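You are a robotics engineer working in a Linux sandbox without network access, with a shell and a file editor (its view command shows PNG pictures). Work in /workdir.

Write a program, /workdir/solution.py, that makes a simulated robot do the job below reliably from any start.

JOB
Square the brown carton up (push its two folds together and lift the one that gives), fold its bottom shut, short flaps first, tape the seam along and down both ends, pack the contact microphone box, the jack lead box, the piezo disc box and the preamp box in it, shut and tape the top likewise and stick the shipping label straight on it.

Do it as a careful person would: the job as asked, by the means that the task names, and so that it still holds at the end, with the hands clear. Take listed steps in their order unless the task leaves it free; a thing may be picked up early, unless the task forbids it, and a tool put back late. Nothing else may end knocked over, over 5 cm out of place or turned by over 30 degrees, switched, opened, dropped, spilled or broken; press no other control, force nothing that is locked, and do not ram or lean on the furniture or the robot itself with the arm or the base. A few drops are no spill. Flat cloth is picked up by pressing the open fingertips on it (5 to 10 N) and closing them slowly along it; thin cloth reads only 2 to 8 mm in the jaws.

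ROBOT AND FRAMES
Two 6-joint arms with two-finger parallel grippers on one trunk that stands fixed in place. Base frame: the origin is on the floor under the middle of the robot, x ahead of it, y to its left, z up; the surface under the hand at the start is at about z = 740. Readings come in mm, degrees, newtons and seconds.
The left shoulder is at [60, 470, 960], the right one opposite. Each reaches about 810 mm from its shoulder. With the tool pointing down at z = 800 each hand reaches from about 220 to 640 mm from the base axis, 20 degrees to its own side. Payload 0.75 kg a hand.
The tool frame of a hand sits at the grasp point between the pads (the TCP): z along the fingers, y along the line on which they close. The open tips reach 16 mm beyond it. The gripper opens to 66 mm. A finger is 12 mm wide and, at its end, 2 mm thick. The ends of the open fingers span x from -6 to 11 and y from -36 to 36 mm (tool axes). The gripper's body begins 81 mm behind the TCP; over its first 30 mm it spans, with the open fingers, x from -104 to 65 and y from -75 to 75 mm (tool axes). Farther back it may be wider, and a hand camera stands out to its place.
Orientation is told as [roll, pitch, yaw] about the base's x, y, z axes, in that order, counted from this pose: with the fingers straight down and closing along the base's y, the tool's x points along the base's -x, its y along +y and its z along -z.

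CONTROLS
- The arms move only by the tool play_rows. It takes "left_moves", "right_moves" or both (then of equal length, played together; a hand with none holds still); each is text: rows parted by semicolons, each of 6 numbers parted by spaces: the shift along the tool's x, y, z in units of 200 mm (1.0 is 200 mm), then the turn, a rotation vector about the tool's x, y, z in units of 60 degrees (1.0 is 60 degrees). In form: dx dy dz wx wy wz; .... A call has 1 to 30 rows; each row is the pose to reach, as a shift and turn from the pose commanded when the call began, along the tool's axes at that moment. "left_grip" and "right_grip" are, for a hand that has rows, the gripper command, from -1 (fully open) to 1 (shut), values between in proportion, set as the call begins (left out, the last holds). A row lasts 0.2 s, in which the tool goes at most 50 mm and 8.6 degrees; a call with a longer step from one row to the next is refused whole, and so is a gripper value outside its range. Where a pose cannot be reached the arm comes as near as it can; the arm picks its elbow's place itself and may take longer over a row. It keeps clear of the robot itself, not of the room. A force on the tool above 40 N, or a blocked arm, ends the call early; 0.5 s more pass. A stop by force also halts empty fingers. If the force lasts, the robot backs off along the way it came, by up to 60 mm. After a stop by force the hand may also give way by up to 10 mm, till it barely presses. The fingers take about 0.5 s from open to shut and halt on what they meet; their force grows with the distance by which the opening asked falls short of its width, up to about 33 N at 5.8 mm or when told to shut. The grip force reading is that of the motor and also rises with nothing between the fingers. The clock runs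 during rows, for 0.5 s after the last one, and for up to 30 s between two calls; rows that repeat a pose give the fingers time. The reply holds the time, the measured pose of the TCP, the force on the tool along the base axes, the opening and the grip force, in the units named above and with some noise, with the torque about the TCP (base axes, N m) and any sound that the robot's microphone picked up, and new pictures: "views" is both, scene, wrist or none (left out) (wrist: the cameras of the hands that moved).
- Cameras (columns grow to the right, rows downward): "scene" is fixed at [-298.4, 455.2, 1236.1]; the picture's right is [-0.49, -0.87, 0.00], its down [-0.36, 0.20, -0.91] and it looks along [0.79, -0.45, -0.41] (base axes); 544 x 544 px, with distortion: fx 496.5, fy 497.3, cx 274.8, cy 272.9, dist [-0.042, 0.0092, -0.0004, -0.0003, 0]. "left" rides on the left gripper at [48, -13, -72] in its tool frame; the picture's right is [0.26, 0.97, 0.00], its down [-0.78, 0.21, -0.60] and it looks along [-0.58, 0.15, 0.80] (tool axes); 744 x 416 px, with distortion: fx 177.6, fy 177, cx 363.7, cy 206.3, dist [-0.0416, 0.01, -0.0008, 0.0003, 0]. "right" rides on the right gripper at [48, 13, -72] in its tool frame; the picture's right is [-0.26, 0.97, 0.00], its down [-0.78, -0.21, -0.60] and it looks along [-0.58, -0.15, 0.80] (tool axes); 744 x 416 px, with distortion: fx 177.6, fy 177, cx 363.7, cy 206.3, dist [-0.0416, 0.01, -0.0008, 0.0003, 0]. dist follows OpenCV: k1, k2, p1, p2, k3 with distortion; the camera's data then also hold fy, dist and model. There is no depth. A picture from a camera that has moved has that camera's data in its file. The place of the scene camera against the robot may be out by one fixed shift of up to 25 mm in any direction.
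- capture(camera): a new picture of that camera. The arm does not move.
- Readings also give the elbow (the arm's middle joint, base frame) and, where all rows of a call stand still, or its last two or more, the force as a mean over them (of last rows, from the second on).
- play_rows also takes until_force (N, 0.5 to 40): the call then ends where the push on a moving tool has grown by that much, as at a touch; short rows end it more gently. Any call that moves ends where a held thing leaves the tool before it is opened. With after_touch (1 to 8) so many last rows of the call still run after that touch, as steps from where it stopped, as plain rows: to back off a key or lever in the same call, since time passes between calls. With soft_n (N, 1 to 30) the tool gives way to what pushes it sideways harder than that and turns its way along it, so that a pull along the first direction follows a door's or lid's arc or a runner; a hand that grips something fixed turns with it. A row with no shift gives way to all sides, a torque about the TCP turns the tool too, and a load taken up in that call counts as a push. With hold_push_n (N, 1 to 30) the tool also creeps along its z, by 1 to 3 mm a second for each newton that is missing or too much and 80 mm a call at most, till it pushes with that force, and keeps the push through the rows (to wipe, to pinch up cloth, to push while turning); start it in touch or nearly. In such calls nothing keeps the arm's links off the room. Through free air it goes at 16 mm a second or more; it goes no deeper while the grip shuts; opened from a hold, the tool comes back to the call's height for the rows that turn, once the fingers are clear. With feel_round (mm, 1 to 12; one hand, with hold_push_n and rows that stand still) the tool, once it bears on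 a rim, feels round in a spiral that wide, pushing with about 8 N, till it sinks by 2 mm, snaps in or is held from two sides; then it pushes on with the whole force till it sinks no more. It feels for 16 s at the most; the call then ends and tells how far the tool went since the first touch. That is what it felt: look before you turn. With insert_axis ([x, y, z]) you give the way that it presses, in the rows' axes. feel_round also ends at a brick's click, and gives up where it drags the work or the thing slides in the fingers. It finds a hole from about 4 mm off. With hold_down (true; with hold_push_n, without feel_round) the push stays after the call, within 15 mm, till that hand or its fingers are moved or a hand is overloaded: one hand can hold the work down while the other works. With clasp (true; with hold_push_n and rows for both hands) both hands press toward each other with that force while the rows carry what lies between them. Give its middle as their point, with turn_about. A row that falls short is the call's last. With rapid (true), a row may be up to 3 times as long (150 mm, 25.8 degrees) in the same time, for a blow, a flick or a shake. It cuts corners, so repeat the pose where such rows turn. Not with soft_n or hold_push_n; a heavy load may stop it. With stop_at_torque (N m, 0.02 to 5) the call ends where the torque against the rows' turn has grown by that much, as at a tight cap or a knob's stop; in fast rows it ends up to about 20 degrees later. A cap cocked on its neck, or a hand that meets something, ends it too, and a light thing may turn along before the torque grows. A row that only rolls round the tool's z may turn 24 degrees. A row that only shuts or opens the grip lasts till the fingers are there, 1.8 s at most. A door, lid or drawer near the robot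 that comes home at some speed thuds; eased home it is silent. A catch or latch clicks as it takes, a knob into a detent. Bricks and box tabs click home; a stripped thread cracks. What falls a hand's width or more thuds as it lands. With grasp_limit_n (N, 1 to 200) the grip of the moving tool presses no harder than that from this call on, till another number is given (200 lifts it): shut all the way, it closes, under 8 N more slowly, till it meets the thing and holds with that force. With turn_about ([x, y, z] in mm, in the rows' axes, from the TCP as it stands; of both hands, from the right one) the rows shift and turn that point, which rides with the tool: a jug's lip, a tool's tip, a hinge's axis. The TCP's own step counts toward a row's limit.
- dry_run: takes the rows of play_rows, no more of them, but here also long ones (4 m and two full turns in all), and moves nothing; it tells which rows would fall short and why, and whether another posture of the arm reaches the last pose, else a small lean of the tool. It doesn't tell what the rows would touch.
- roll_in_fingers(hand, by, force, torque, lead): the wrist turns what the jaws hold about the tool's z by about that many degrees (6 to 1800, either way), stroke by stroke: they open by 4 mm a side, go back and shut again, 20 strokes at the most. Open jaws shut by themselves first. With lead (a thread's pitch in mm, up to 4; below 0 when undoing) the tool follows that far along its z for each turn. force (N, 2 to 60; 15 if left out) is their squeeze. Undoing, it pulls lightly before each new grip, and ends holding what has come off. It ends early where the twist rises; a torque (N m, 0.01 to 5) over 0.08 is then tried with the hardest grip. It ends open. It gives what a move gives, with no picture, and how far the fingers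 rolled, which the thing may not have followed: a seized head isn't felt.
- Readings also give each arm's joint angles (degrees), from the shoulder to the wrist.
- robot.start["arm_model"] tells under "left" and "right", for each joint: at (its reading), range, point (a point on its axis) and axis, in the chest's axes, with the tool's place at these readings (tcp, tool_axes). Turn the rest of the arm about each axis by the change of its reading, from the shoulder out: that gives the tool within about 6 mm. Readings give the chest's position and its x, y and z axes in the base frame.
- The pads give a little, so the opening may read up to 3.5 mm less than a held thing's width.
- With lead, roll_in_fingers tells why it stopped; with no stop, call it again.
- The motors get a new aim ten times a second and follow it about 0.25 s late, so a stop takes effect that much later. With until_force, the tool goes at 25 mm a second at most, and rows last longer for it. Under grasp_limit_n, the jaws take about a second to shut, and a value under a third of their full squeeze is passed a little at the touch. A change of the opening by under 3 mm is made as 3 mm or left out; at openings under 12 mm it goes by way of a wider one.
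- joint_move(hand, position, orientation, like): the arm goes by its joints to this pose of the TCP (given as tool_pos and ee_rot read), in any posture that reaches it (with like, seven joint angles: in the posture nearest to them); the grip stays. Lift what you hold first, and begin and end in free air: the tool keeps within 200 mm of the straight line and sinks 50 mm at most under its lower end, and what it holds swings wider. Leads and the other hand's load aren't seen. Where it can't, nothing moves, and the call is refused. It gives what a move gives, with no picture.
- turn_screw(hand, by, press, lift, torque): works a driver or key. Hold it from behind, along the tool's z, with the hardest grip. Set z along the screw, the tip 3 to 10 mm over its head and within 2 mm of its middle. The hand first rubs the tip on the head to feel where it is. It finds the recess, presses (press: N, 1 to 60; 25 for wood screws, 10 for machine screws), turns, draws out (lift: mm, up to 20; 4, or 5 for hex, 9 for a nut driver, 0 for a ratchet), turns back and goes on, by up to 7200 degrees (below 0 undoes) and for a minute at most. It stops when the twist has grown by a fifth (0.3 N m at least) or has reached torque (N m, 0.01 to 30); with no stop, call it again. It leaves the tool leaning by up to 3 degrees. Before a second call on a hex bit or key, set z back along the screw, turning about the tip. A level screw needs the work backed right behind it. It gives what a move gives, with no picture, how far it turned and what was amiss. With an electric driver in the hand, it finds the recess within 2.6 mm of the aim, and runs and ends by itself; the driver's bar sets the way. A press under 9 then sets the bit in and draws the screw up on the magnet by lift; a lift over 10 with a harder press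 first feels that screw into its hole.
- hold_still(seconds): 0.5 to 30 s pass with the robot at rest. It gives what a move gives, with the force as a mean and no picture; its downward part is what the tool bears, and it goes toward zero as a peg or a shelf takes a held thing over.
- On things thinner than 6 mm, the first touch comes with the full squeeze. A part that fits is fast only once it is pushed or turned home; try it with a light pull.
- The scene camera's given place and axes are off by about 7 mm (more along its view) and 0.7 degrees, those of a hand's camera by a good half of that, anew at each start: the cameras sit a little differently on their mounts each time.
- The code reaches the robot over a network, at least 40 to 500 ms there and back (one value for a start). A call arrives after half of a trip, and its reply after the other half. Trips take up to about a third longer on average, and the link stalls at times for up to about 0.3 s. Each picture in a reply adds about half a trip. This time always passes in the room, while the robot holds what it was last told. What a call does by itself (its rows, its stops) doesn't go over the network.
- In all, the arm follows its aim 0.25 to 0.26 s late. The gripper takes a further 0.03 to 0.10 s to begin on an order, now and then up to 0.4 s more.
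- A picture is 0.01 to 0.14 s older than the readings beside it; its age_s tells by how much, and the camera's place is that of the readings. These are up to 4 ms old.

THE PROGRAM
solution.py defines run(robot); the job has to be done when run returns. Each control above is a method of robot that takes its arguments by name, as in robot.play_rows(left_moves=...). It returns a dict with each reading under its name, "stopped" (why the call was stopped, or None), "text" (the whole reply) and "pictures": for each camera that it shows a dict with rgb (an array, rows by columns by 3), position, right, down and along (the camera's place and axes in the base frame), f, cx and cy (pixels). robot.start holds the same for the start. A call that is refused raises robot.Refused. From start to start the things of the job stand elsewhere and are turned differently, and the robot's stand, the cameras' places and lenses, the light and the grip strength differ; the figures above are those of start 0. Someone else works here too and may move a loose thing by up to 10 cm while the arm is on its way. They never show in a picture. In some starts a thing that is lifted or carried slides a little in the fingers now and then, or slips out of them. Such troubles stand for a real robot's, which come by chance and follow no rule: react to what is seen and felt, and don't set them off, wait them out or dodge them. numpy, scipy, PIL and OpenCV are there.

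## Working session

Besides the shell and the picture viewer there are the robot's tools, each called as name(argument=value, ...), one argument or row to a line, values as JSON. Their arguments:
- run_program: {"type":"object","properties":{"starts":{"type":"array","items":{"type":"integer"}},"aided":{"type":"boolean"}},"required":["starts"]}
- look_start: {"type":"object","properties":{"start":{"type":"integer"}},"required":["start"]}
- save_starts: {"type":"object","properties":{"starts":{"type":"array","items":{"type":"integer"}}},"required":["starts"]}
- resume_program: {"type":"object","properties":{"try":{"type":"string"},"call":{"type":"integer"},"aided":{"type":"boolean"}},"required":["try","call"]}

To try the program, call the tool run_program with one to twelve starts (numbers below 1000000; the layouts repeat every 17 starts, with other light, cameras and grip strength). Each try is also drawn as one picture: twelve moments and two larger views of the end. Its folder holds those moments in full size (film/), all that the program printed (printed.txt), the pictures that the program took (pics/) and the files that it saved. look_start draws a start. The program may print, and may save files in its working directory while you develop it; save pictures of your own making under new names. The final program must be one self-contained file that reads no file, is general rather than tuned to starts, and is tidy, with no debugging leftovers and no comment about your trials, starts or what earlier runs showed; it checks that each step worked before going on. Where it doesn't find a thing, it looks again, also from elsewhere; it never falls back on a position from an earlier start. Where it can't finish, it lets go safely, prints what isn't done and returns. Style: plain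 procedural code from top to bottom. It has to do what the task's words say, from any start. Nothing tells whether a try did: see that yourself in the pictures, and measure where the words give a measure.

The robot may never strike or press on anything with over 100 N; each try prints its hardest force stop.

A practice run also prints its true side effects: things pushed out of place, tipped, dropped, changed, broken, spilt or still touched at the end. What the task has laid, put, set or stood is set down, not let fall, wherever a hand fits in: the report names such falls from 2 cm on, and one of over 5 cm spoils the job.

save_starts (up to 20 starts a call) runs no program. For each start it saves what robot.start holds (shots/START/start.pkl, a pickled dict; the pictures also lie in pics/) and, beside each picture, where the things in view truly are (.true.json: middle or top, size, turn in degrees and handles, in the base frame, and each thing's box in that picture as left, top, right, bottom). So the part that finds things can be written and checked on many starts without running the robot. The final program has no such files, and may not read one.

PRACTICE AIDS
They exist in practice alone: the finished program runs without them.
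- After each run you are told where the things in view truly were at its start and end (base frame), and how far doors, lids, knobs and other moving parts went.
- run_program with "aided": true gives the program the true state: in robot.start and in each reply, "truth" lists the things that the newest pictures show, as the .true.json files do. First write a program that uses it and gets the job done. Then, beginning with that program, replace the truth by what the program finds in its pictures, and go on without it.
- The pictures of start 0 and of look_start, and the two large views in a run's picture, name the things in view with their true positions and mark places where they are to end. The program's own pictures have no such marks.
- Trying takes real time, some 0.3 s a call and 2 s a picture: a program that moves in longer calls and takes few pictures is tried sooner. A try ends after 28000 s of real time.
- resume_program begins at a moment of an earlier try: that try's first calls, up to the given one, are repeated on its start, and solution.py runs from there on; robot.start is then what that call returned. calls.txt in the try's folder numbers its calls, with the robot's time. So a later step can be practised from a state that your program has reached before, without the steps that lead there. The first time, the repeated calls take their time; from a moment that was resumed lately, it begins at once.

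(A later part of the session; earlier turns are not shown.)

```bash
cd /workdir && sed -n 1720,2060p solution.py
```

```text
    for turn, roll, pitch in ((a, b, c) for a in (0, 180) for b in (0, -12, 12) for c in (6, 15, 24)):
        grasp = tip(p + R[:, 2] * (height / 2 - min(height - 9 - abs(roll) / 2, 22)), R @ about_z(turn) @ pitched(roll, pitch))
        path = [shifted(grasp, -70 * grasp[1][:, 2]), grasp, shifted(grasp, 80 * EZ)]
        q = posture("left", path)
        if q is not None:
            room = min(headroom({"left": path}, 66, name), finger_room(grasp, 66, name))
            choices.append((2 * min(room, 6) - abs(pitch - 15) / 3 - abs(roll) / 2 - abs(q[5]) / 30 + min(q[2] - 55, 0) / 2, grasp))
    if not choices:
        raise Failed("the %s is out of reach" % name)
    return max(choices, key=lambda choice: choice[0])[1]


def pick_box(name):
    """Pick a box up with the left hand. Tells whether it is in the jaws."""
    h = "left"
    find(name, LOOSE, [h])
    for _ in range(3):
        grasp, (p, R) = box_grasp(name), pose_of(WORLD[name])
        held = R.T @ (grasp[0] - p), R.T @ grasp[1]
        reach({h: [shifted(grasp, -70 * grasp[1][:, 2]), grasp, shifted(grasp, 80 * EZ)]}, {h: 66})
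        settle([h])
        if not locate(name, [snap(h), snap("scene")], LOOSE):
            return False
        if norm(middle_of(name) - p) < 10 and angle_between(pose_of(WORLD[name])[1], R) < 12:
            break
    p, R = pose_of(WORLD[name])
    grasp = p + R @ held[0], R @ held[1]
    go({h: shifted(grasp, -35 * grasp[1][:, 2])}, 14)
    settle([h])
    if go({h: grasp}, 7):
        grip([h], 0, 6, grasp_limit_n=14)
    if not holds(h, BOXES[name][1]):
        grip([h], 66)
    withdraw([h], 80 * EZ)
    if not holds(h, BOXES[name][1]):
        return False
    take(h, name, (grasp, aim(h)), (grasp[1].T @ (p - grasp[0]), grasp[1].T @ R))
    return True


def put_box(name):
    """Set the held box down in its slot. Tells whether it was still in the jaws by then."""
    h, width, (across, turn) = "left", BOXES[name][1], SLOTS[name][:2]
    put, (top, u, v) = slot_pose(name), carton_top()
    above = level(top, 910) + 25 * u + across / 3 * v, put[1]
    reach({h: [above, put]})
    settle([h])
    look_in_hand(h, name, BOX_IN_HAND, [h, "right"])
    locate("carton", [snap(camera) for camera in ("right", "scene")], UPRIGHT)
    if holds(h, width):
        put = slot_pose(name)
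        go({h: shifted(put, -42 * put[1][:, 2] * cosd(turn) + 36 * EZ * abs(sind(turn)))}, 16)
        settle([h])
        go({h: put}, 6)
    held = holds(h, width)
    release(h, FLOOR + SLOTS[name][4] + BOXES[name][2] / 2)
    grip([h], width + 7, grasp_limit_n=200)
    go({h: shifted(aim(h), -40 * put[1][:, 2])}, 10)
    go({h: above})
    locate(name, [snap(h), snap("right")], LOOSE, 0)
    return held


# ---------------------------------------------------------------- the label

LABEL_IN_HAND = dict(x=4, y=4, z=4, phi=5, roll=3, pitch=7)
NIP, DROOP, ASIDE = 47, 37, -35


def nip(at, phi, turn, pitch=25):
    """The pose of jaws that lie one above the other at a point of the label, whose length runs along phi."""
    return tip(at, about_z(phi) @ about_y(pitch) @ about_z(turn) @ frame(EX, -EY))


def pick_label():
    """Pinch the edge of the label that overhangs its feeder and peel it off. Gives the fingers' turn from its length."""
    def poses(turn, pitch, back, up):
        phi = WORLD["label"]["phi"]
        return {"right": nip(middle_of("label") - (NIP + back) * heading(phi) + up * EZ, phi, turn, pitch)}

    def course(turn, pitch):
        return [(turn, pitch, *key) for key in ((20, 45), (20, 0), (0, -1), (8, 15), (15, 48))] + [(turn, 25, -35, 130)]

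    def merit(keys):
        return min(headroom(paths_of(poses, keys), 26, "label"), 12) - abs(keys[0][0] + 10) / 6 - keys[0][1] / 3

    for _ in range(3):
        find("label", FLAT, ["right"])
        note_feeder()
        keys = max((course(turn, pitch) for turn in range(-40, 1, 10) for pitch in (25, 31, 37)), key=merit)
        if reach_for("label", FLAT, paths_of(poses, keys), 26):
            break
    turn = keys[0][0]
    for part in (keys[:2], keys[1:3]):
        glide(poses, part, 5)
        settle(["right"])
    grip(["right"], 0, 4)
    glide(poses, keys[2:], 7)
    (p, R), hanging = nip(ZERO, 0, turn), about_y(DROOP)
    take("right", "label", (poses(*keys[2])["right"], aim("right")), (R.T @ (NIP * hanging[:, 0] - p), R.T @ hanging))
    return turn


def show_label(turn):
    """Hang the label over the front flap and look at it. Tells whether it showed in the hand."""
    top, u, v = carton_top()
    reach({"right": [nip(top + ASIDE * v + along * u + height * EZ, bearing(u), turn) for along, height in ((-28, 85), (-48, 12))]})
    settle(["right"])
    for view in ((210, -14, 55), (260, 5, 60), (240, -30, 45)):
        turn_to({"left": (top + ASIDE * v + 40 * EZ, *view)})
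        if look_in_hand("right", "label", LABEL_IN_HAND, ["left", "scene"]):
            return True
    return False


def lay_label():
    """Set the hanging label straight, and lower it from its far end on."""
    locate("carton", [snap("left"), snap("scene")], SHUT)
    (top, u, v), (p, R), (place, axes) = carton_top(), aim("right"), S["grasp"]["right"]
    R = about_z(wrap(bearing(u) + 90 - bearing(R @ axes[:, 1]))) @ R
    start = tip(top + (ASIDE - (R @ (place - 16 * EZ)) @ v) * v - 28 * u + 2 * EZ, R)
    go({"right": shifted(start, 75 * EZ)}, 8)
    settle(["right"], 1)
    for back, height in ((0, 58), (-16, 30), (-20, 10)):
        go({"right": shifted(start, back * u + height * EZ)}, 5)
    WORLD["label"] = dict(zip("xyz", top + ASIDE * v + 2 * EZ), phi=bearing(u), roll=0, pitch=0)


def press_label():
    """Pin the label with the left hand, draw the right one out, and press the label down all along."""
    top, u, v = carton_top()

    def poses(along, height, force):
        return {"left": tip(top + along * u + ASIDE * v + height * EZ, frame(-EZ * cosd(40) - u * sind(40), u))}

    def dab(along):
        glide(poses, [(along, 16, 0), (along, 4, 0), (along, 4, 9), (along, 4, 9)], 3, lambda *key: {"left": -key[2] * EZ})

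    empty("right")
    reach(paths_of(poses, [(25, 60, 0), (-48, 4, 0)]), {"left": 40})
    go(poses(20, 16, 0), 12)
    settle(["left"])
    dab(20)
    grip(["right"], 14)
    go({"right": shifted(aim("right"), -28 * u + 3 * EZ)}, 5)
    go({"right": shifted(aim("right"), -50 * u - 60 * v + 60 * EZ)}, 16)
    for last, along in zip((20, 50, 35, 5, -10, -24, -37), (50, 35, 5, -10, -24, -37, -50)):
        glide(poses, [(last, 4, 9), (last, 4, 0), (last, 18, 0), (along, 16, 0)], 2, lambda *key: {"left": -key[2] * EZ})
        dab(along)
    withdraw(["left"], 70 * EZ)


# ---------------------------------------------------------------- the job

def prepare():
    calibrate()
    survey()


def open_up():
    """Open the flat carton and stand it on its lower flaps."""
    c = WORLD["carton"]
    for force in (19, 19, 22, 22, 24, 24):
        if c["theta"] < 12:
            spread_tube(force)
        if find("carton", LYING)["theta"] >= 12:
            lying = dict(c)
            stand_up()
            if c["tilt"] and look_for("carton", UPRIGHT):
                return
            c.update(lying)
    raise Failed("the carton does not open")


def square_up():
    c, beyond = WORLD["carton"], 141
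    for _ in range(5):
        twist_square(beyond)
        if abs(find("carton", UPRIGHT)["theta"] - 90) <= 6:
            return
        if c["theta"] > 70:
            beyond = min(beyond + 90 - c["theta"], 152)
    raise Failed("the carton does not stay square")


def fold_short_flaps():
    gap = 19
    for _ in range(5):
        crease_short_flaps(PLACE, gap)
        c = find("carton", SHORT_FOLDED)
        least = min(c["upper1"], c["upper3"])
        if least > 91:
            return
        if least > 70:
            gap = max(gap - (97 - least) / 3.5, 12)
    raise Failed("the short flaps do not stay down")


def with_gun(press):
    """Fetch the gun, tape the seam and lay the gun back. Tells whether the tape ran off in one piece."""
    whole = False
    for _ in range(10):
        try:
            if not take_gun():
                continue
            if not whole:
                try:
                    whole = tape_seam(press)
                except Dropped:
                    raise
                except Failed as error:
                    print(error)
                    withdraw(["right"], 80 * EZ)
            lay_back("right")
            return whole
        except Dropped:
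            release("right")
            grip(["right"], 54)
    raise Failed("the tape gun does not stay in the hand")


def is_shut():
    return min(WORLD["carton"]["upper0"], WORLD["carton"]["upper2"]) > 58


def in_place():
    """Whether the carton stands where the right arm can take the gun over it."""
    c = WORLD["carton"]
    return norm((c["x"] - PLACE[0], c["y"] - PLACE[1])) < 18 and -4 < c["phi"] - PLACE[2] < 8


def shut_and_tape():
    c = WORLD["carton"]
    for attempt, press in enumerate((7.5, 7.5, 8, 8.5, 8.5, 9, 9.5)):
        if not in_place() and min(c["upper0"], c["upper2"]) > -20:
            cradle((*PLACE[:2], PLACE[2] + 2), False)
            find("carton", UPRIGHT)
        whole = False
        if hold_long_flaps() if is_shut() else shut_long_flaps():
            whole = with_gun(press)
            withdraw(["left"], 80 * EZ)
        find("carton", LONG_FOLDED)
        if whole and max(c["upper0"], c["upper2"]) > 58 or attempt > 3 and is_shut():
            c.update(flaps("upper", 90, 92, 90, 92))
            if tails_show():
                return
    raise Failed("the seam is not taped")


def turn_upright():
    """Turn the carton onto its taped bottom and spread its long flaps."""
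    c = WORLD["carton"]
    for _ in range(4):
        before = dict(c)
        cradle((380, -12, 82), True)
        if c["lower1"] and look_for("carton", UPRIGHT):
            break
        c.update(before)
        find("carton", SHUT)
    else:
        raise Failed("the carton is not turned over")
    for _ in range(4):
        spread_long_flaps(PLACE)
        find("carton", LONG_FOLDED)
        if max(c["upper0"], c["upper2"]) < -30:
            return
    raise Failed("the long flaps are in the way")


def pack():
    swing({"left": parked("left")})
    turn_to({"right": (middle_of("carton") + 40 * EZ, 330, 0, 45)})
    for name in BOXES:
        for _ in range(5):
            try:
                if pick_box(name) and put_box(name):
                    break
            except Dropped:
                release("left")
                grip(["left"], 66)
        else:
            raise Failed("the %s is not packed" % name)
    find("carton", UPRIGHT)


def stick_label():
    find("carton", SHUT)
    swing({"left": parked("left")})
    for _ in range(3):
        on_feeder, turn = dict(WORLD["label"]), pick_label()
        if show_label(turn):
            break
        WORLD["label"] = on_feeder
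        if not look_for("label", FLAT, ["right"]):
            del WORLD["label"]
            show_label(turn)
            break
        empty("right")
    else:
        raise Failed("the label does not come off its feeder")
    lay_label()
    press_label()
    label = find("label", FLAT)
    if abs(wrap(label["phi"] - WORLD["carton"]["phi"], 180)) > 5:
        raise Failed("the label is not straight")


def let_go():
    """Take the hands clear of the work, and lay back what they still hold."""
    withdraw(HANDS, 85 * EZ)
    for h in HANDS:
        if S["holding"][h]:
            lay_back(h)
    swing({h: parked(h) for h in HANDS})


JOB = (("finding the things", prepare), ("opening the carton", open_up), ("squaring it up", square_up),
       ("folding the bottom's short flaps", fold_short_flaps), ("shutting and taping the bottom", shut_and_tape),
       ("turning the carton over", turn_upright), ("packing the boxes", pack),
       ("folding the top's short flaps", fold_short_flaps), ("shutting and taping the top", shut_and_tape),
       ("sticking the label on", stick_label))


def run(robot):
    begin(robot)
    for i, (what, step) in enumerate(JOB):
        try:
            step()
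        except (Failed, S["robot"].Refused) as error:
            print("Stopped, because %s. Not done: %s." % (error, "; ".join(what for what, step in JOB[i:])))
            break
    else:
        print("The carton is packed, taped and labelled.")
    try:
        let_go()
    except (Failed, S["robot"].Refused) as error:
        print("The hands are not clear, because %s." % error)
```

```bash
cd /workdir && cp solution.py solution_118.py && md5sum solution.py
```

```text
2b83d433ed725961cf6fe57fdd39662b  solution.py
```

run_program(
  starts=[300,301,302,303,304,305,306,307,308,309,310,311],
)

```text
start 300: the program ran to its end; ended at 1352 s after 609 calls; force stops 0; side effects: none; picture: runs/118_start300/film.png
truly, at the start (base frame, mm): contact microphone box middle [569.0, 289.0, 767.0], turned 34.0 degrees; brown carton inside top [382.0, -15.0, 818.0], turned -90.0 degrees; jack lead box middle [399.0, 316.0, 765.0], turned -99.0 degrees; piezo disc box middle [532.0, 164.0, 763.0], turned 10.0 degrees; preamp box middle [399.0, 230.0, 766.0], turned -67.0 degrees; shipping label middle [428.0, -527.0, 815.0], turned -97.0 degrees; brown carton back bottom flap middle [338.0, -165.0, 751.0], turned to 0.0 degrees (shut 90.0, open 0.0); brown carton front bottom flap middle [338.0, -15.0, 742.0], turned to 0.0 degrees (shut 90.0, open 0.0); brown carton back wall middle [425.0, -165.0, 751.0], turned to 178.0 degrees (shut 90.0, open 0.0); brown carton left bottom flap middle [342.0, 15.0, 748.0], turned to 0.0 degrees (shut 90.0, open 0.0); brown carton left wall middle [424.0, 15.0, 748.0], turned to 2.0 degrees (shut 90.0, open 0.0); brown carton back top flap middle [511.0, -165.0, 751.0], turned to 0.0 degrees (shut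 90.0, open 0.0); brown carton front top flap middle [511.0, -15.0, 742.0], turned to 0.0 degrees (shut 90.0, open 0.0); brown carton left top flap middle [507.0, 15.0, 748.0], turned to 0.0 degrees (shut 90.0, open 0.0); order board middle [452.0, 249.0, 744.0], turned -81.0 degrees; red tape gun middle [436.0, -365.0, 769.0], turned 10.0 degrees
truly, at the end (base frame, mm): brown carton middle [424.0, 17.0, 790.0], turned -39.0 degrees; shipping label middle [357.0, -73.0, 840.0], turned 52.0 degrees; red tape gun middle [439.0, -357.0, 769.0], turned 5.0 degrees; order board middle [452.0, 249.0, 744.0], turned -81.0 degrees; brown carton back top flap middle [349.0, -71.0, 838.0], turned to 90.3 degrees (shut 90.0, open 0.0); brown carton right top flap middle [428.0, -85.0, 834.0], turned to 90.7 degrees (shut 90.0, open 0.0); brown carton back wall middle [325.0, -101.0, 790.0], turned to 89.3 degrees (shut 90.0, open 0.0); label feeder middle [454.0, -529.0, 777.0], turned -97.0 degrees; brown carton right wall middle [457.0, -110.0, 790.0], turned to 90.7 degrees (shut 90.0, open 0.0); brown carton front top flap middle [400.0, -13.0, 838.0], turned to 90.3 degrees (shut 90.0, open 0.0); brown carton left top flap middle [321.0, 1.0, 833.0], turned to 91.2 degrees (shut 90.0, open 0.0); brown carton left wall middle [292.0, 25.0, 790.0], turned to 90.7 degrees (shut 90.0, open 0.0)
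truly, parts that move: brown carton back bottom flap turns from 90 (shut) to 0 (open) degrees: 0 at the start, -17 to 90.4 on the way, 90 at the end; brown carton front bottom flap turns from 90 (shut) to 0 (open) degrees: 0 at the start, -1 to 90.4 on the way, 90 at the end; brown carton back wall turns from 90 (shut) to 0 (open) degrees: 178 at the start, 45 to 178 on the way, 89.3 at the end; brown carton left bottom flap turns from 90 (shut) to 0 (open) degrees: 0 at the start, -0.2 to 152.8 on the way, 89.9 at the end; brown carton left wall turns from 90 (shut) to 0 (open) degrees: 2 at the start, 2 to 135 on the way, 90.7 at the end; brown carton back top flap turns from 90 (shut) to 0 (open) degrees: 0 at the start, -52.6 to 90.4 on the way, 90.3 at the end; brown carton front top flap turns from 90 (shut) to 0 (open) degrees: 0 at the start, -53.7 to 90.4 on the way, 90.3 at the end; brown carton left top flap turns from 90 (shut) to 0 (open) degrees: 0 at the start, -2 to 152.4 on the way, 91.2 at the end
The carton is packed, taped and labelled.

start 301: the program ran to its end; ended at 1193 s after 624 calls; force stops 0; side effects: none; picture: runs/118_start301/film.png
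truly, at the start (base frame, mm): brown carton middle [425.0, 35.0, 742.0], turned -90.0 degrees; contact microphone box middle [587.0, 382.0, 766.0], turned 121.0 degrees; brown carton inside top [382.0, 35.0, 818.0], turned -90.0 degrees; jack lead box middle [401.0, 325.0, 765.0], turned 145.0 degrees; piezo disc box middle [305.0, 425.0, 761.0], turned -165.0 degrees; preamp box middle [281.0, 212.0, 763.0], turned 18.0 degrees; shipping label middle [451.0, -479.0, 815.0], turned -102.0 degrees; brown carton back bottom flap middle [338.0, -115.0, 751.0], turned to 0.0 degrees (shut 90.0, open 0.0); brown carton back wall middle [425.0, -115.0, 751.0], turned to 178.0 degrees (shut 90.0, open 0.0); brown carton right bottom flap middle [342.0, -145.0, 744.0], turned to -0.0 degrees (shut 90.0, open 0.0); brown carton front bottom flap middle [338.0, 35.0, 742.0], turned to 0.0 degrees (shut 90.0, open 0.0); brown carton left bottom flap middle [342.0, 65.0, 748.0], turned to 0.0 degrees (shut 90.0, open 0.0); brown carton left wall middle [425.0, 65.0, 748.0], turned to 2.0 degrees (shut 90.0, open 0.0); brown carton back top flap middle [511.0, -115.0, 751.0], turned to 0.0 degrees (shut 90.0, open 0.0); brown carton front top flap middle [511.0, 35.0, 742.0], turned to 0.0 degrees (shut 90.0, open 0.0); brown carton left top flap middle [507.0, 65.0, 748.0], turned to 0.0 degrees (shut 90.0, open 0.0)
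truly, at the end (base frame, mm): brown carton middle [430.0, 24.0, 790.0], turned -40.0 degrees; shipping label middle [361.0, -61.0, 840.0], turned 51.0 degrees; red tape gun middle [437.0, -311.0, 769.0], turned 4.0 degrees; order board middle [433.0, 324.0, 744.0], turned -86.0 degrees; label feeder middle [476.0, -485.0, 777.0], turned -102.0 degrees; brown carton back top flap middle [352.0, -62.0, 838.0], turned to 90.3 degrees (shut 90.0, open 0.0); brown carton right top flap middle [432.0, -77.0, 834.0], turned to 90.3 degrees (shut 90.0, open 0.0); brown carton back wall middle [328.0, -91.0, 790.0], turned to 88.1 degrees (shut 90.0, open 0.0); brown carton right wall middle [461.0, -102.0, 790.0], turned to 91.9 degrees (shut 90.0, open 0.0); brown carton front top flap middle [405.0, -6.0, 838.0], turned to 90.3 degrees (shut 90.0, open 0.0); brown carton left top flap middle [325.0, 9.0, 832.0], turned to 94.0 degrees (shut 90.0, open 0.0); brown carton left wall middle [296.0, 34.0, 790.0], turned to 91.9 degrees (shut 90.0, open 0.0)
truly, parts that move: brown carton back bottom flap turns from 90 (shut) to 0 (open) degrees: 0 at the start, -13 to 90.4 on the way, 90.1 at the end; brown carton back wall turns from 90 (shut) to 0 (open) degrees: 178 at the start, 45 to 178 on the way, 88.1 at the end; brown carton right bottom flap turns from 90 (shut) to 0 (open) degrees: -0 at the start, -0.3 to 150.2 on the way, 89.7 at the end; brown carton front bottom flap turns from 90 (shut) to 0 (open) degrees: 0 at the start, -1.2 to 90.4 on the way, 90.1 at the end; brown carton left bottom flap turns from 90 (shut) to 0 (open) degrees: 0 at the start, -0.1 to 150.7 on the way, 89.8 at the end; brown carton left wall turns from 90 (shut) to 0 (open) degrees: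 2 at the start, 2 to 135 on the way, 91.9 at the end; brown carton back top flap turns from 90 (shut) to 0 (open) degrees: 0 at the start, -51.9 to 90.5 on the way, 90.3 at the end; brown carton front top flap turns from 90 (shut) to 0 (open) degrees: 0 at the start, -54.3 to 90.4 on the way, 90.3 at the end
The carton is packed, taped and labelled.

start 302: the program ran to its end; ended at 1229 s after 647 calls; force stops 0; side effects: none; picture: runs/118_start302/film.png
truly, at the start (base frame, mm): brown carton middle [424.0, 85.0, 742.0], turned -90.0 degrees; contact microphone box middle [609.0, 285.0, 767.0], turned 5.0 degrees; brown carton inside top [382.0, 85.0, 818.0], turned -90.0 degrees; jack lead box middle [379.0, 378.0, 765.0], turned 148.0 degrees; piezo disc box middle [323.0, 247.0, 763.0], turned 35.0 degrees; preamp box middle [450.0, 279.0, 766.0], turned 130.0 degrees; shipping label middle [400.0, -435.0, 815.0], turned -88.0 degrees; brown carton back bottom flap middle [338.0, -65.0, 751.0], turned to 0.0 degrees (shut 90.0, open 0.0); brown carton back wall middle [425.0, -65.0, 751.0], turned to 178.0 degrees (shut 90.0, open 0.0); brown carton front bottom flap middle [338.0, 85.0, 742.0], turned to 0.0 degrees (shut 90.0, open 0.0); brown carton back top flap middle [511.0, -65.0, 751.0], turned to 0.0 degrees (shut 90.0, open 0.0); brown carton left bottom flap middle [342.0, 115.0, 748.0], turned to 0.0 degrees (shut 90.0, open 0.0); brown carton left wall middle [424.0, 115.0, 748.0], turned to 2.0 degrees (shut 90.0, open 0.0); order board middle [464.0, 328.0, 744.0], turned -88.0 degrees; red tape gun middle [435.0, -260.0, 769.0], turned 8.0 degrees; brown carton front top flap middle [511.0, 85.0, 742.0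], turned to 0.0 degrees (shut 90.0, open 0.0)
truly, at the end (base frame, mm): brown carton middle [423.0, 16.0, 790.0], turned -41.0 degrees; shipping label middle [349.0, -70.0, 840.0], turned 50.0 degrees; label feeder middle [426.0, -434.0, 777.0], turned -88.0 degrees; red tape gun middle [437.0, -258.0, 769.0], turned 8.0 degrees; order board middle [464.0, 328.0, 744.0], turned -88.0 degrees; brown carton back top flap middle [346.0, -70.0, 838.0], turned to 90.5 degrees (shut 90.0, open 0.0); brown carton right top flap middle [424.0, -86.0, 831.0], turned to 94.9 degrees (shut 90.0, open 0.0); brown carton back wall middle [321.0, -99.0, 790.0], turned to 89.5 degrees (shut 90.0, open 0.0); brown carton right wall middle [453.0, -112.0, 790.0], turned to 90.5 degrees (shut 90.0, open 0.0); brown carton front top flap middle [398.0, -13.0, 838.0], turned to 90.5 degrees (shut 90.0, open 0.0); brown carton left top flap middle [320.0, 3.0, 832.0], turned to 93.5 degrees (shut 90.0, open 0.0); brown carton left wall middle [291.0, 28.0, 790.0], turned to 90.5 degrees (shut 90.0, open 0.0)
truly, parts that move: brown carton back bottom flap turns from 90 (shut) to 0 (open) degrees: 0 at the start, -15.8 to 90.4 on the way, 90.1 at the end; brown carton back wall turns from 90 (shut) to 0 (open) degrees: 178 at the start, 45 to 178 on the way, 89.5 at the end; brown carton front bottom flap turns from 90 (shut) to 0 (open) degrees: 0 at the start, -1.5 to 90.4 on the way, 90.2 at the end; brown carton back top flap turns from 90 (shut) to 0 (open) degrees: 0 at the start, -54.2 to 90.7 on the way, 90.5 at the end; brown carton left bottom flap turns from 90 (shut) to 0 (open) degrees: 0 at the start, -0.1 to 151.5 on the way, 89.8 at the end; brown carton left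 wall turns from 90 (shut) to 0 (open) degrees: 2 at the start, 2 to 135 on the way, 90.5 at the end; brown carton front top flap turns from 90 (shut) to 0 (open) degrees: 0 at the start, -54.7 to 90.6 on the way, 90.5 at the end; brown carton left top flap turns from 90 (shut) to 0 (open) degrees: 0 at the start, -1.4 to 157.5 on the way, 93.5 at the end
The carton is packed, taped and labelled.

start 303: the program ran to its end; ended at 1220 s after 636 calls; force stops 0; side effects: none; picture: runs/118_start303/film.png
truly, at the start (base frame, mm): brown carton middle [424.0, 85.0, 742.0], turned -90.0 degrees; contact microphone box middle [598.0, 438.0, 765.0], turned 136.0 degrees; brown carton inside top [382.0, 85.0, 818.0], turned -90.0 degrees; jack lead box middle [570.0, 285.0, 765.0], turned -16.0 degrees; piezo disc box middle [475.0, 304.0, 763.0], turned 5.0 degrees; preamp box middle [481.0, 421.0, 766.0], turned 64.0 degrees; shipping label middle [454.0, -422.0, 815.0], turned -91.0 degrees; brown carton back bottom flap middle [338.0, -65.0, 751.0], turned to 0.0 degrees (shut 90.0, open 0.0); brown carton back wall middle [425.0, -65.0, 751.0], turned to 178.0 degrees (shut 90.0, open 0.0); brown carton front bottom flap middle [338.0, 85.0, 742.0], turned to 0.0 degrees (shut 90.0, open 0.0); brown carton left bottom flap middle [342.0, 115.0, 748.0], turned to 0.0 degrees (shut 90.0, open 0.0); order board middle [443.0, 351.0, 744.0], turned -85.0 degrees; brown carton back top flap middle [511.0, -65.0, 751.0], turned to 0.0 degrees (shut 90.0, open 0.0); brown carton left wall middle [424.0, 115.0, 748.0], turned to 2.0 degrees (shut 90.0, open 0.0); brown carton front top flap middle [511.0, 85.0, 742.0], turned to 0.0 degrees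 (shut 90.0, open 0.0); brown carton left top flap middle [507.0, 115.0, 748.0], turned to 0.0 degrees (shut 90.0, open 0.0)
truly, at the end (base frame, mm): brown carton middle [433.0, 24.0, 790.0], turned -41.0 degrees; shipping label middle [360.0, -59.0, 840.0], turned 51.0 degrees; red tape gun middle [450.0, -267.0, 769.0], turned 9.0 degrees; order board middle [443.0, 351.0, 744.0], turned -85.0 degrees; label feeder middle [480.0, -422.0, 777.0], turned -91.0 degrees; brown carton back top flap middle [357.0, -63.0, 838.0], turned to 90.8 degrees (shut 90.0, open 0.0); brown carton right top flap middle [434.0, -79.0, 829.0], turned to 97.1 degrees (shut 90.0, open 0.0); brown carton back wall middle [332.0, -92.0, 790.0], turned to 90.0 degrees (shut 90.0, open 0.0); brown carton right wall middle [463.0, -104.0, 790.0], turned to 90.0 degrees (shut 90.0, open 0.0); brown carton front top flap middle [408.0, -5.0, 838.0], turned to 90.8 degrees (shut 90.0, open 0.0); brown carton left top flap middle [330.0, 11.0, 829.0], turned to 97.1 degrees (shut 90.0, open 0.0); brown carton left wall middle [302.0, 36.0, 790.0], turned to 90.0 degrees (shut 90.0, open 0.0); brown carton front bottom flap middle [408.0, -5.0, 742.0], turned to 90.0 degrees (shut 90.0, open 0.0)
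truly, parts that move: brown carton back bottom flap turns from 90 (shut) to 0 (open) degrees: 0 at the start, -8.3 to 90.4 on the way, 90.1 at the end; brown carton back wall turns from 90 (shut) to 0 (open) degrees: 178 at the start, 45 to 178 on the way, 90 at the end; brown carton front bottom flap turns from 90 (shut) to 0 (open) degrees: 0 at the start, -1.5 to 90.4 on the way, 90 at the end; brown carton left bottom flap turns from 90 (shut) to 0 (open) degrees: 0 at the start, -0.1 to 152.4 on the way, 89.8 at the end; brown carton back top flap turns from 90 (shut) to 0 (open) degrees: 0 at the start, -52.5 to 90.9 on the way, 90.8 at the end; brown carton left wall turns from 90 (shut) to 0 (open) degrees: 2 at the start, 2 to 135 on the way, 90 at the end; brown carton front top flap turns from 90 (shut) to 0 (open) degrees: 0 at the start, -54.7 to 90.9 on the way, 90.8 at the end; brown carton left top flap turns from 90 (shut) to 0 (open) degrees: 0 at the start, -1.4 to 157.9 on the way, 97.1 at the end
The carton is packed, taped and labelled.

start 304: the program ran to its end; ended at 1103 s after 574 calls; force stops 0; side effects: none; picture: runs/118_start304/film.png
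truly, at the start (base frame, mm): brown carton middle [424.0, 85.0, 742.0], turned -90.0 degrees; contact microphone box middle [559.0, 308.0, 767.0], turned -7.0 degrees; brown carton inside top [382.0, 85.0, 818.0], turned -90.0 degrees; jack lead box middle [363.0, 453.0, 762.0], turned -106.0 degrees; piezo disc box middle [308.0, 236.0, 762.0], turned -81.0 degrees; preamp box middle [476.0, 384.0, 766.0], turned -85.0 degrees; shipping label middle [448.0, -426.0, 815.0], turned -98.0 degrees; brown carton back bottom flap middle [338.0, -65.0, 751.0], turned to 0.0 degrees (shut 90.0, open 0.0); brown carton back wall middle [425.0, -65.0, 751.0], turned to 178.0 degrees (shut 90.0, open 0.0); brown carton front bottom flap middle [338.0, 85.0, 742.0], turned to 0.0 degrees (shut 90.0, open 0.0); brown carton left bottom flap middle [342.0, 115.0, 748.0], turned to 0.0 degrees (shut 90.0, open 0.0); brown carton left wall middle [424.0, 115.0, 748.0], turned to 2.0 degrees (shut 90.0, open 0.0); brown carton back top flap middle [511.0, -65.0, 751.0], turned to 0.0 degrees (shut 90.0, open 0.0); brown carton front top flap middle [511.0, 85.0, 742.0], turned to 0.0 degrees (shut 90.0, open 0.0); order board middle [455.0, 337.0, 744.0], turned -85.0 degrees; brown carton left top flap middle [507.0, 115.0, 748.0], turned to 0.0 degrees (shut 90.0, open 0.0)
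truly, at the end (base frame, mm): brown carton middle [427.0, 18.0, 790.0], turned -41.0 degrees; shipping label middle [354.0, -66.0, 840.0], turned 49.0 degrees; red tape gun middle [445.0, -256.0, 769.0], turned 2.0 degrees; order board middle [455.0, 337.0, 744.0], turned -85.0 degrees; label feeder middle [474.0, -429.0, 777.0], turned -98.0 degrees; brown carton back top flap middle [352.0, -69.0, 838.0], turned to 90.5 degrees (shut 90.0, open 0.0); brown carton right top flap middle [428.0, -85.0, 832.0], turned to 94.0 degrees (shut 90.0, open 0.0); brown carton back wall middle [326.0, -98.0, 790.0], turned to 90.5 degrees (shut 90.0, open 0.0); brown carton right wall middle [457.0, -111.0, 790.0], turned to 89.5 degrees (shut 90.0, open 0.0); brown carton left top flap middle [325.0, 6.0, 831.0], turned to 94.5 degrees (shut 90.0, open 0.0); brown carton front top flap middle [402.0, -10.0, 838.0], turned to 90.6 degrees (shut 90.0, open 0.0); brown carton left wall middle [297.0, 31.0, 790.0], turned to 89.5 degrees (shut 90.0, open 0.0)
truly, parts that move: brown carton back bottom flap turns from 90 (shut) to 0 (open) degrees: 0 at the start, -24.3 to 90.4 on the way, 90.1 at the end; brown carton back wall turns from 90 (shut) to 0 (open) degrees: 178 at the start, 45 to 178 on the way, 90.5 at the end; brown carton front bottom flap turns from 90 (shut) to 0 (open) degrees: 0 at the start, -1.5 to 90.4 on the way, 90.2 at the end; brown carton left bottom flap turns from 90 (shut) to 0 (open) degrees: 0 at the start, -0.3 to 149.3 on the way, 89.8 at the end; brown carton left wall turns from 90 (shut) to 0 (open) degrees: 2 at the start, 2 to 135 on the way, 89.5 at the end; brown carton back top flap turns from 90 (shut) to 0 (open) degrees: 0 at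 the start, -54 to 90.7 on the way, 90.5 at the end; brown carton front top flap turns from 90 (shut) to 0 (open) degrees: 0 at the start, -54.1 to 90.6 on the way, 90.6 at the end; brown carton left top flap turns from 90 (shut) to 0 (open) degrees: 0 at the start, -1.4 to 156.8 on the way, 94.5 at the end
The carton is packed, taped and labelled.

start 305: the program ran to its end; ended at 841 s after 411 calls; force stops 0; side effects: none; picture: runs/118_start305/film.png
truly, at the start (base frame, mm): brown carton middle [474.0, 35.0, 742.0], turned -90.0 degrees; contact microphone box middle [512.0, 381.0, 767.0], turned -77.0 degrees; brown carton inside top [432.0, 35.0, 818.0], turned -90.0 degrees; jack lead box middle [381.0, 328.0, 765.0], turned -28.0 degrees; piezo disc box middle [637.0, 232.0, 761.0], turned 45.0 degrees; preamp box middle [499.0, 203.0, 764.0], turned 88.0 degrees; shipping label middle [454.0, -485.0, 815.0], turned -79.0 degrees; brown carton back bottom flap middle [388.0, -115.0, 751.0], turned to 0.0 degrees (shut 90.0, open 0.0); brown carton back wall middle [475.0, -115.0, 751.0], turned to 178.0 degrees (shut 90.0, open 0.0); brown carton front bottom flap middle [388.0, 35.0, 742.0], turned to 0.0 degrees (shut 90.0, open 0.0); order board middle [502.0, 316.0, 744.0], turned -78.0 degrees; brown carton left bottom flap middle [392.0, 65.0, 748.0], turned to 0.0 degrees (shut 90.0, open 0.0); brown carton left wall middle [474.0, 65.0, 748.0], turned to 2.0 degrees (shut 90.0, open 0.0); brown carton back top flap middle [561.0, -115.0, 751.0], turned to 0.0 degrees (shut 90.0, open 0.0); red tape gun middle [477.0, -323.0, 769.0], turned 6.0 degrees; brown carton front top flap middle [561.0, 35.0, 742.0],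 turned to 0.0 degrees (shut 90.0, open 0.0)
truly, at the end (base frame, mm): brown carton middle [421.0, 17.0, 790.0], turned -40.0 degrees; contact microphone box middle [397.0, -14.0, 765.0], turned -130.0 degrees; brown carton inside top [372.0, -42.0, 748.0], turned -40.0 degrees; jack lead box middle [354.0, -75.0, 763.0], turned -129.0 degrees; piezo disc box middle [638.0, 235.0, 762.0], turned 8.0 degrees; preamp box middle [499.0, 203.0, 764.0], turned 88.0 degrees; shipping label middle [454.0, -485.0, 815.0], turned -79.0 degrees; brown carton back top flap middle [308.0, -128.0, 861.0], turned to -53.5 degrees (shut 90.0, open 0.0); brown carton right top flap middle [456.0, -112.0, 872.0], turned to 1.1 degrees (shut 90.0, open 0.0); red tape gun middle [475.0, -330.0, 769.0], turned 10.0 degrees; label feeder middle [480.0, -480.0, 777.0], turned -79.0 degrees; order board middle [502.0, 316.0, 744.0], turned -78.0 degrees; brown carton back wall middle [328.0, -105.0, 790.0], turned to 92.6 degrees (shut 90.0, open 0.0); brown carton right wall middle [456.0, -112.0, 790.0], turned to 87.4 degrees (shut 90.0, open 0.0); brown carton left top flap middle [292.0, 25.0, 872.0], turned to -1.3 degrees (shut 90.0, open 0.0); brown carton front top flap middle [441.0, 40.0, 861.0], turned to -52.4 degrees (shut 90.0, open 0.0)
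truly, parts that move: brown carton back bottom flap turns from 90 (shut) to 0 (open) degrees: 0 at the start, -23.7 to 90.4 on the way, 90.3 at the end; brown carton back wall turns from 90 (shut) to 0 (open) degrees: 178 at the start, 45 to 178 on the way, 92.6 at the end; brown carton front bottom flap turns from 90 (shut) to 0 (open) degrees: 0 at the start, -1.1 to 90.4 on the way, 90.1 at the end; brown carton left bottom flap turns from 90 (shut) to 0 (open) degrees: 0 at the start, 0 to 148.7 on the way, 90 at the end; brown carton left wall turns from 90 (shut) to 0 (open) degrees: 2 at the start, 2 to 135 on the way, 87.4 at the end; brown carton back top flap turns from 90 (shut) to 0 (open) degrees: 0 at the start, -53.7 to 3.9 on the way, -53.5 at the end; brown carton front top flap turns from 90 (shut) to 0 (open) degrees: 0 at the start, -52.6 to 5.1 on the way, -52.4 at the end; brown carton left top flap turns from 90 (shut) to 0 (open) degrees: 0 at the start, -1.6 to 0 on the way, -1.3 at the end
Stopped, because there is no free way for the arms. Not done: packing the boxes; folding the top's short flaps; shutting and taping the top; sticking the label on.

start 306: the program ran to its end; ended at 1182 s after 599 calls; force stops 0; side effects: none; picture: runs/118_start306/film.png
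truly, at the start (base frame, mm): brown carton middle [424.0, 85.0, 742.0], turned -90.0 degrees; contact microphone box middle [418.0, 416.0, 767.0], turned 76.0 degrees; brown carton inside top [382.0, 85.0, 818.0], turned -90.0 degrees; jack lead box middle [453.0, 251.0, 764.0], turned -176.0 degrees; piezo disc box middle [603.0, 314.0, 762.0], turned 47.0 degrees; preamp box middle [312.0, 270.0, 766.0], turned 41.0 degrees; shipping label middle [427.0, -441.0, 815.0], turned -84.0 degrees; order board middle [442.0, 357.0, 744.0], turned -83.0 degrees; brown carton back bottom flap middle [338.0, -65.0, 751.0], turned to 0.0 degrees (shut 90.0, open 0.0); brown carton back wall middle [425.0, -65.0, 751.0], turned to 178.0 degrees (shut 90.0, open 0.0); brown carton left wall middle [424.0, 115.0, 748.0], turned to 2.0 degrees (shut 90.0, open 0.0); brown carton left bottom flap middle [342.0, 115.0, 748.0], turned to 0.0 degrees (shut 90.0, open 0.0); brown carton back top flap middle [511.0, -65.0, 751.0], turned to 0.0 degrees (shut 90.0, open 0.0); brown carton front bottom flap middle [338.0, 85.0, 742.0], turned to 0.0 degrees (shut 90.0, open 0.0); brown carton left top flap middle [507.0, 115.0, 748.0], turned to 0.0 degrees (shut 90.0, open 0.0); red tape gun middle [439.0, -264.0, 769.0], turned 8.0 degrees
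truly, at the end (base frame, mm): brown carton middle [429.0, 22.0, 790.0], turned -40.0 degrees; shipping label middle [356.0, -64.0, 840.0], turned 51.0 degrees; label feeder middle [453.0, -438.0, 777.0], turned -84.0 degrees; red tape gun middle [443.0, -260.0, 769.0], turned 5.0 degrees; order board middle [442.0, 357.0, 744.0], turned -83.0 degrees; brown carton back top flap middle [354.0, -66.0, 838.0], turned to 90.4 degrees (shut 90.0, open 0.0); brown carton right top flap middle [433.0, -80.0, 833.0], turned to 92.3 degrees (shut 90.0, open 0.0); brown carton back wall middle [330.0, -95.0, 790.0], turned to 89.3 degrees (shut 90.0, open 0.0); brown carton right wall middle [462.0, -105.0, 790.0], turned to 90.7 degrees (shut 90.0, open 0.0); brown carton front top flap middle [405.0, -8.0, 838.0], turned to 90.4 degrees (shut 90.0, open 0.0); brown carton left top flap middle [326.0, 7.0, 833.0], turned to 92.1 degrees (shut 90.0, open 0.0); brown carton left wall middle [297.0, 31.0, 790.0], turned to 90.7 degrees (shut 90.0, open 0.0)
truly, parts that move: brown carton back bottom flap turns from 90 (shut) to 0 (open) degrees: 0 at the start, -15.8 to 90.6 on the way, 90.2 at the end; brown carton back wall turns from 90 (shut) to 0 (open) degrees: 178 at the start, 45 to 178 on the way, 89.3 at the end; brown carton left wall turns from 90 (shut) to 0 (open) degrees: 2 at the start, 2 to 135 on the way, 90.7 at the end; brown carton left bottom flap turns from 90 (shut) to 0 (open) degrees: 0 at the start, -0.1 to 151.3 on the way, 89.9 at the end; brown carton back top flap turns from 90 (shut) to 0 (open) degrees: 0 at the start, -53.7 to 90.5 on the way, 90.4 at the end; brown carton front bottom flap turns from 90 (shut) to 0 (open) degrees: 0 at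 the start, -1.3 to 90.5 on the way, 90 at the end; brown carton left top flap turns from 90 (shut) to 0 (open) degrees: 0 at the start, -1.6 to 154.7 on the way, 92.1 at the end; brown carton front top flap turns from 90 (shut) to 0 (open) degrees: 0 at the start, -54.5 to 90.5 on the way, 90.4 at the end
The carton is packed, taped and labelled.

start 307: the program ran to its end; ended at 1251 s after 650 calls; force stops 0; side effects: none; picture: runs/118_start307/film.png
truly, at the start (base frame, mm): brown carton middle [474.0, 35.0, 742.0], turned -90.0 degrees; contact microphone box middle [589.0, 403.0, 766.0], turned 26.0 degrees; brown carton inside top [432.0, 35.0, 818.0], turned -90.0 degrees; jack lead box middle [510.0, 260.0, 765.0], turned 84.0 degrees; piezo disc box middle [629.0, 251.0, 760.0], turned -130.0 degrees; preamp box middle [358.0, 365.0, 766.0], turned 18.0 degrees; shipping label middle [500.0, -476.0, 815.0], turned -92.0 degrees; brown carton back bottom flap middle [388.0, -115.0, 751.0], turned to 0.0 degrees (shut 90.0, open 0.0); brown carton front bottom flap middle [388.0, 35.0, 742.0], turned to 0.0 degrees (shut 90.0, open 0.0); brown carton left bottom flap middle [392.0, 65.0, 748.0], turned to 0.0 degrees (shut 90.0, open 0.0); order board middle [466.0, 313.0, 744.0], turned -99.0 degrees; brown carton back wall middle [475.0, -115.0, 751.0], turned to 178.0 degrees (shut 90.0, open 0.0); brown carton left wall middle [474.0, 65.0, 748.0], turned to 2.0 degrees (shut 90.0, open 0.0); brown carton back top flap middle [561.0, -115.0, 751.0], turned to 0.0 degrees (shut 90.0, open 0.0); brown carton left top flap middle [557.0, 65.0, 748.0], turned to 0.0 degrees (shut 90.0, open 0.0); brown carton front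 top flap middle [561.0, 35.0, 742.0], turned to 0.0 degrees (shut 90.0, open 0.0)
truly, at the end (base frame, mm): brown carton middle [432.0, 26.0, 790.0], turned -40.0 degrees; shipping label middle [364.0, -59.0, 840.0], turned 50.0 degrees; red tape gun middle [475.0, -313.0, 769.0], turned 9.0 degrees; order board middle [466.0, 313.0, 744.0], turned -99.0 degrees; brown carton back top flap middle [358.0, -63.0, 838.0], turned to 90.5 degrees (shut 90.0, open 0.0); brown carton right top flap middle [435.0, -78.0, 832.0], turned to 93.1 degrees (shut 90.0, open 0.0); brown carton back wall middle [333.0, -92.0, 790.0], turned to 90.2 degrees (shut 90.0, open 0.0); label feeder middle [526.0, -477.0, 777.0], turned -92.0 degrees; brown carton right wall middle [464.0, -102.0, 790.0], turned to 89.8 degrees (shut 90.0, open 0.0); brown carton left top flap middle [330.0, 11.0, 832.0], turned to 93.4 degrees (shut 90.0, open 0.0); brown carton left wall middle [301.0, 36.0, 790.0], turned to 89.8 degrees (shut 90.0, open 0.0); brown carton front top flap middle [407.0, -4.0, 838.0], turned to 90.5 degrees (shut 90.0, open 0.0)
truly, parts that move: brown carton back bottom flap turns from 90 (shut) to 0 (open) degrees: 0 at the start, -15.8 to 90.5 on the way, 90.1 at the end; brown carton front bottom flap turns from 90 (shut) to 0 (open) degrees: 0 at the start, -0.4 to 90.5 on the way, 90 at the end; brown carton left bottom flap turns from 90 (shut) to 0 (open) degrees: 0 at the start, -0.4 to 155.3 on the way, 89.8 at the end; brown carton back wall turns from 90 (shut) to 0 (open) degrees: 178 at the start, 45 to 178 on the way, 90.2 at the end; brown carton left wall turns from 90 (shut) to 0 (open) degrees: 2 at the start, 2 to 135 on the way, 89.8 at the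 end; brown carton back top flap turns from 90 (shut) to 0 (open) degrees: 0 at the start, -53 to 90.5 on the way, 90.5 at the end; brown carton left top flap turns from 90 (shut) to 0 (open) degrees: 0 at the start, -2.1 to 154.5 on the way, 93.4 at the end; brown carton front top flap turns from 90 (shut) to 0 (open) degrees: 0 at the start, -50.3 to 90.5 on the way, 90.5 at the end
The carton is packed, taped and labelled.

start 308: the program ran to its end; ended at 1328 s after 658 calls; force stops 0; side effects: none; picture: runs/118_start308/film.png
truly, at the start (base frame, mm): brown carton middle [474.0, 85.0, 742.0], turned -90.0 degrees; contact microphone box middle [626.0, 345.0, 767.0], turned 122.0 degrees; brown carton inside top [432.0, 85.0, 818.0], turned -90.0 degrees; jack lead box middle [378.0, 418.0, 765.0], turned 158.0 degrees; piezo disc box middle [503.0, 291.0, 763.0], turned -22.0 degrees; preamp box middle [370.0, 242.0, 762.0], turned 78.0 degrees; shipping label middle [505.0, -426.0, 815.0], turned -98.0 degrees; brown carton back bottom flap middle [388.0, -65.0, 751.0], turned to 0.0 degrees (shut 90.0, open 0.0); brown carton left bottom flap middle [392.0, 115.0, 748.0], turned to 0.0 degrees (shut 90.0, open 0.0); order board middle [503.0, 354.0, 744.0], turned -93.0 degrees; brown carton left wall middle [474.0, 115.0, 748.0], turned to 2.0 degrees (shut 90.0, open 0.0); brown carton back wall middle [475.0, -65.0, 751.0], turned to 178.0 degrees (shut 90.0, open 0.0); brown carton front bottom flap middle [388.0, 85.0, 742.0], turned to 0.0 degrees (shut 90.0, open 0.0); brown carton left top flap middle [557.0, 115.0, 748.0], turned to 0.0 degrees (shut 90.0, open 0.0); brown carton back top flap middle [561.0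, -65.0, 751.0], turned to 0.0 degrees (shut 90.0, open 0.0); brown carton front top flap middle [561.0, 85.0, 742.0], turned to 0.0 degrees (shut 90.0, open 0.0)
truly, at the end (base frame, mm): brown carton middle [431.0, 28.0, 790.0], turned -39.0 degrees; shipping label middle [363.0, -59.0, 840.0], turned 52.0 degrees; order board middle [503.0, 354.0, 744.0], turned -93.0 degrees; red tape gun middle [505.0, -256.0, 769.0], turned 4.0 degrees; brown carton back top flap middle [357.0, -62.0, 838.0], turned to 90.4 degrees (shut 90.0, open 0.0); label feeder middle [530.0, -429.0, 777.0], turned -98.0 degrees; brown carton right top flap middle [435.0, -75.0, 833.0], turned to 92.4 degrees (shut 90.0, open 0.0); brown carton back wall middle [333.0, -91.0, 790.0], turned to 90.1 degrees (shut 90.0, open 0.0); brown carton right wall middle [465.0, -100.0, 790.0], turned to 89.9 degrees (shut 90.0, open 0.0); brown carton front top flap middle [406.0, -2.0, 838.0], turned to 90.4 degrees (shut 90.0, open 0.0); brown carton left top flap middle [329.0, 12.0, 832.0], turned to 92.9 degrees (shut 90.0, open 0.0); brown carton left wall middle [299.0, 36.0, 790.0], turned to 89.9 degrees (shut 90.0, open 0.0)
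truly, parts that move: brown carton back bottom flap turns from 90 (shut) to 0 (open) degrees: 0 at the start, -22.2 to 90.5 on the way, 90.2 at the end; brown carton left bottom flap turns from 90 (shut) to 0 (open) degrees: 0 at the start, -0.3 to 152.2 on the way, 89.9 at the end; brown carton left wall turns from 90 (shut) to 0 (open) degrees: 2 at the start, 2 to 135 on the way, 89.9 at the end; brown carton back wall turns from 90 (shut) to 0 (open) degrees: 178 at the start, 45 to 178 on the way, 90.1 at the end; brown carton front bottom flap turns from 90 (shut) to 0 (open) degrees: 0 at the start, 0 to 90.5 on the way, 90 at the end; brown carton left top flap turns from 90 (shut) to 0 (open) degrees: 0 at the start, -1.5 to 155.3 on the way, 92.9 at the end; brown carton back top flap turns from 90 (shut) to 0 (open) degrees: 0 at the start, -52.3 to 90.5 on the way, 90.4 at the end; brown carton front top flap turns from 90 (shut) to 0 (open) degrees: 0 at the start, -53.1 to 90.5 on the way, 90.4 at the end
The carton is packed, taped and labelled.

start 309: the program ran to its end; ended at 1196 s after 589 calls; force stops 1, the hardest at 40 N; side effects: none; picture: runs/118_start309/film.png
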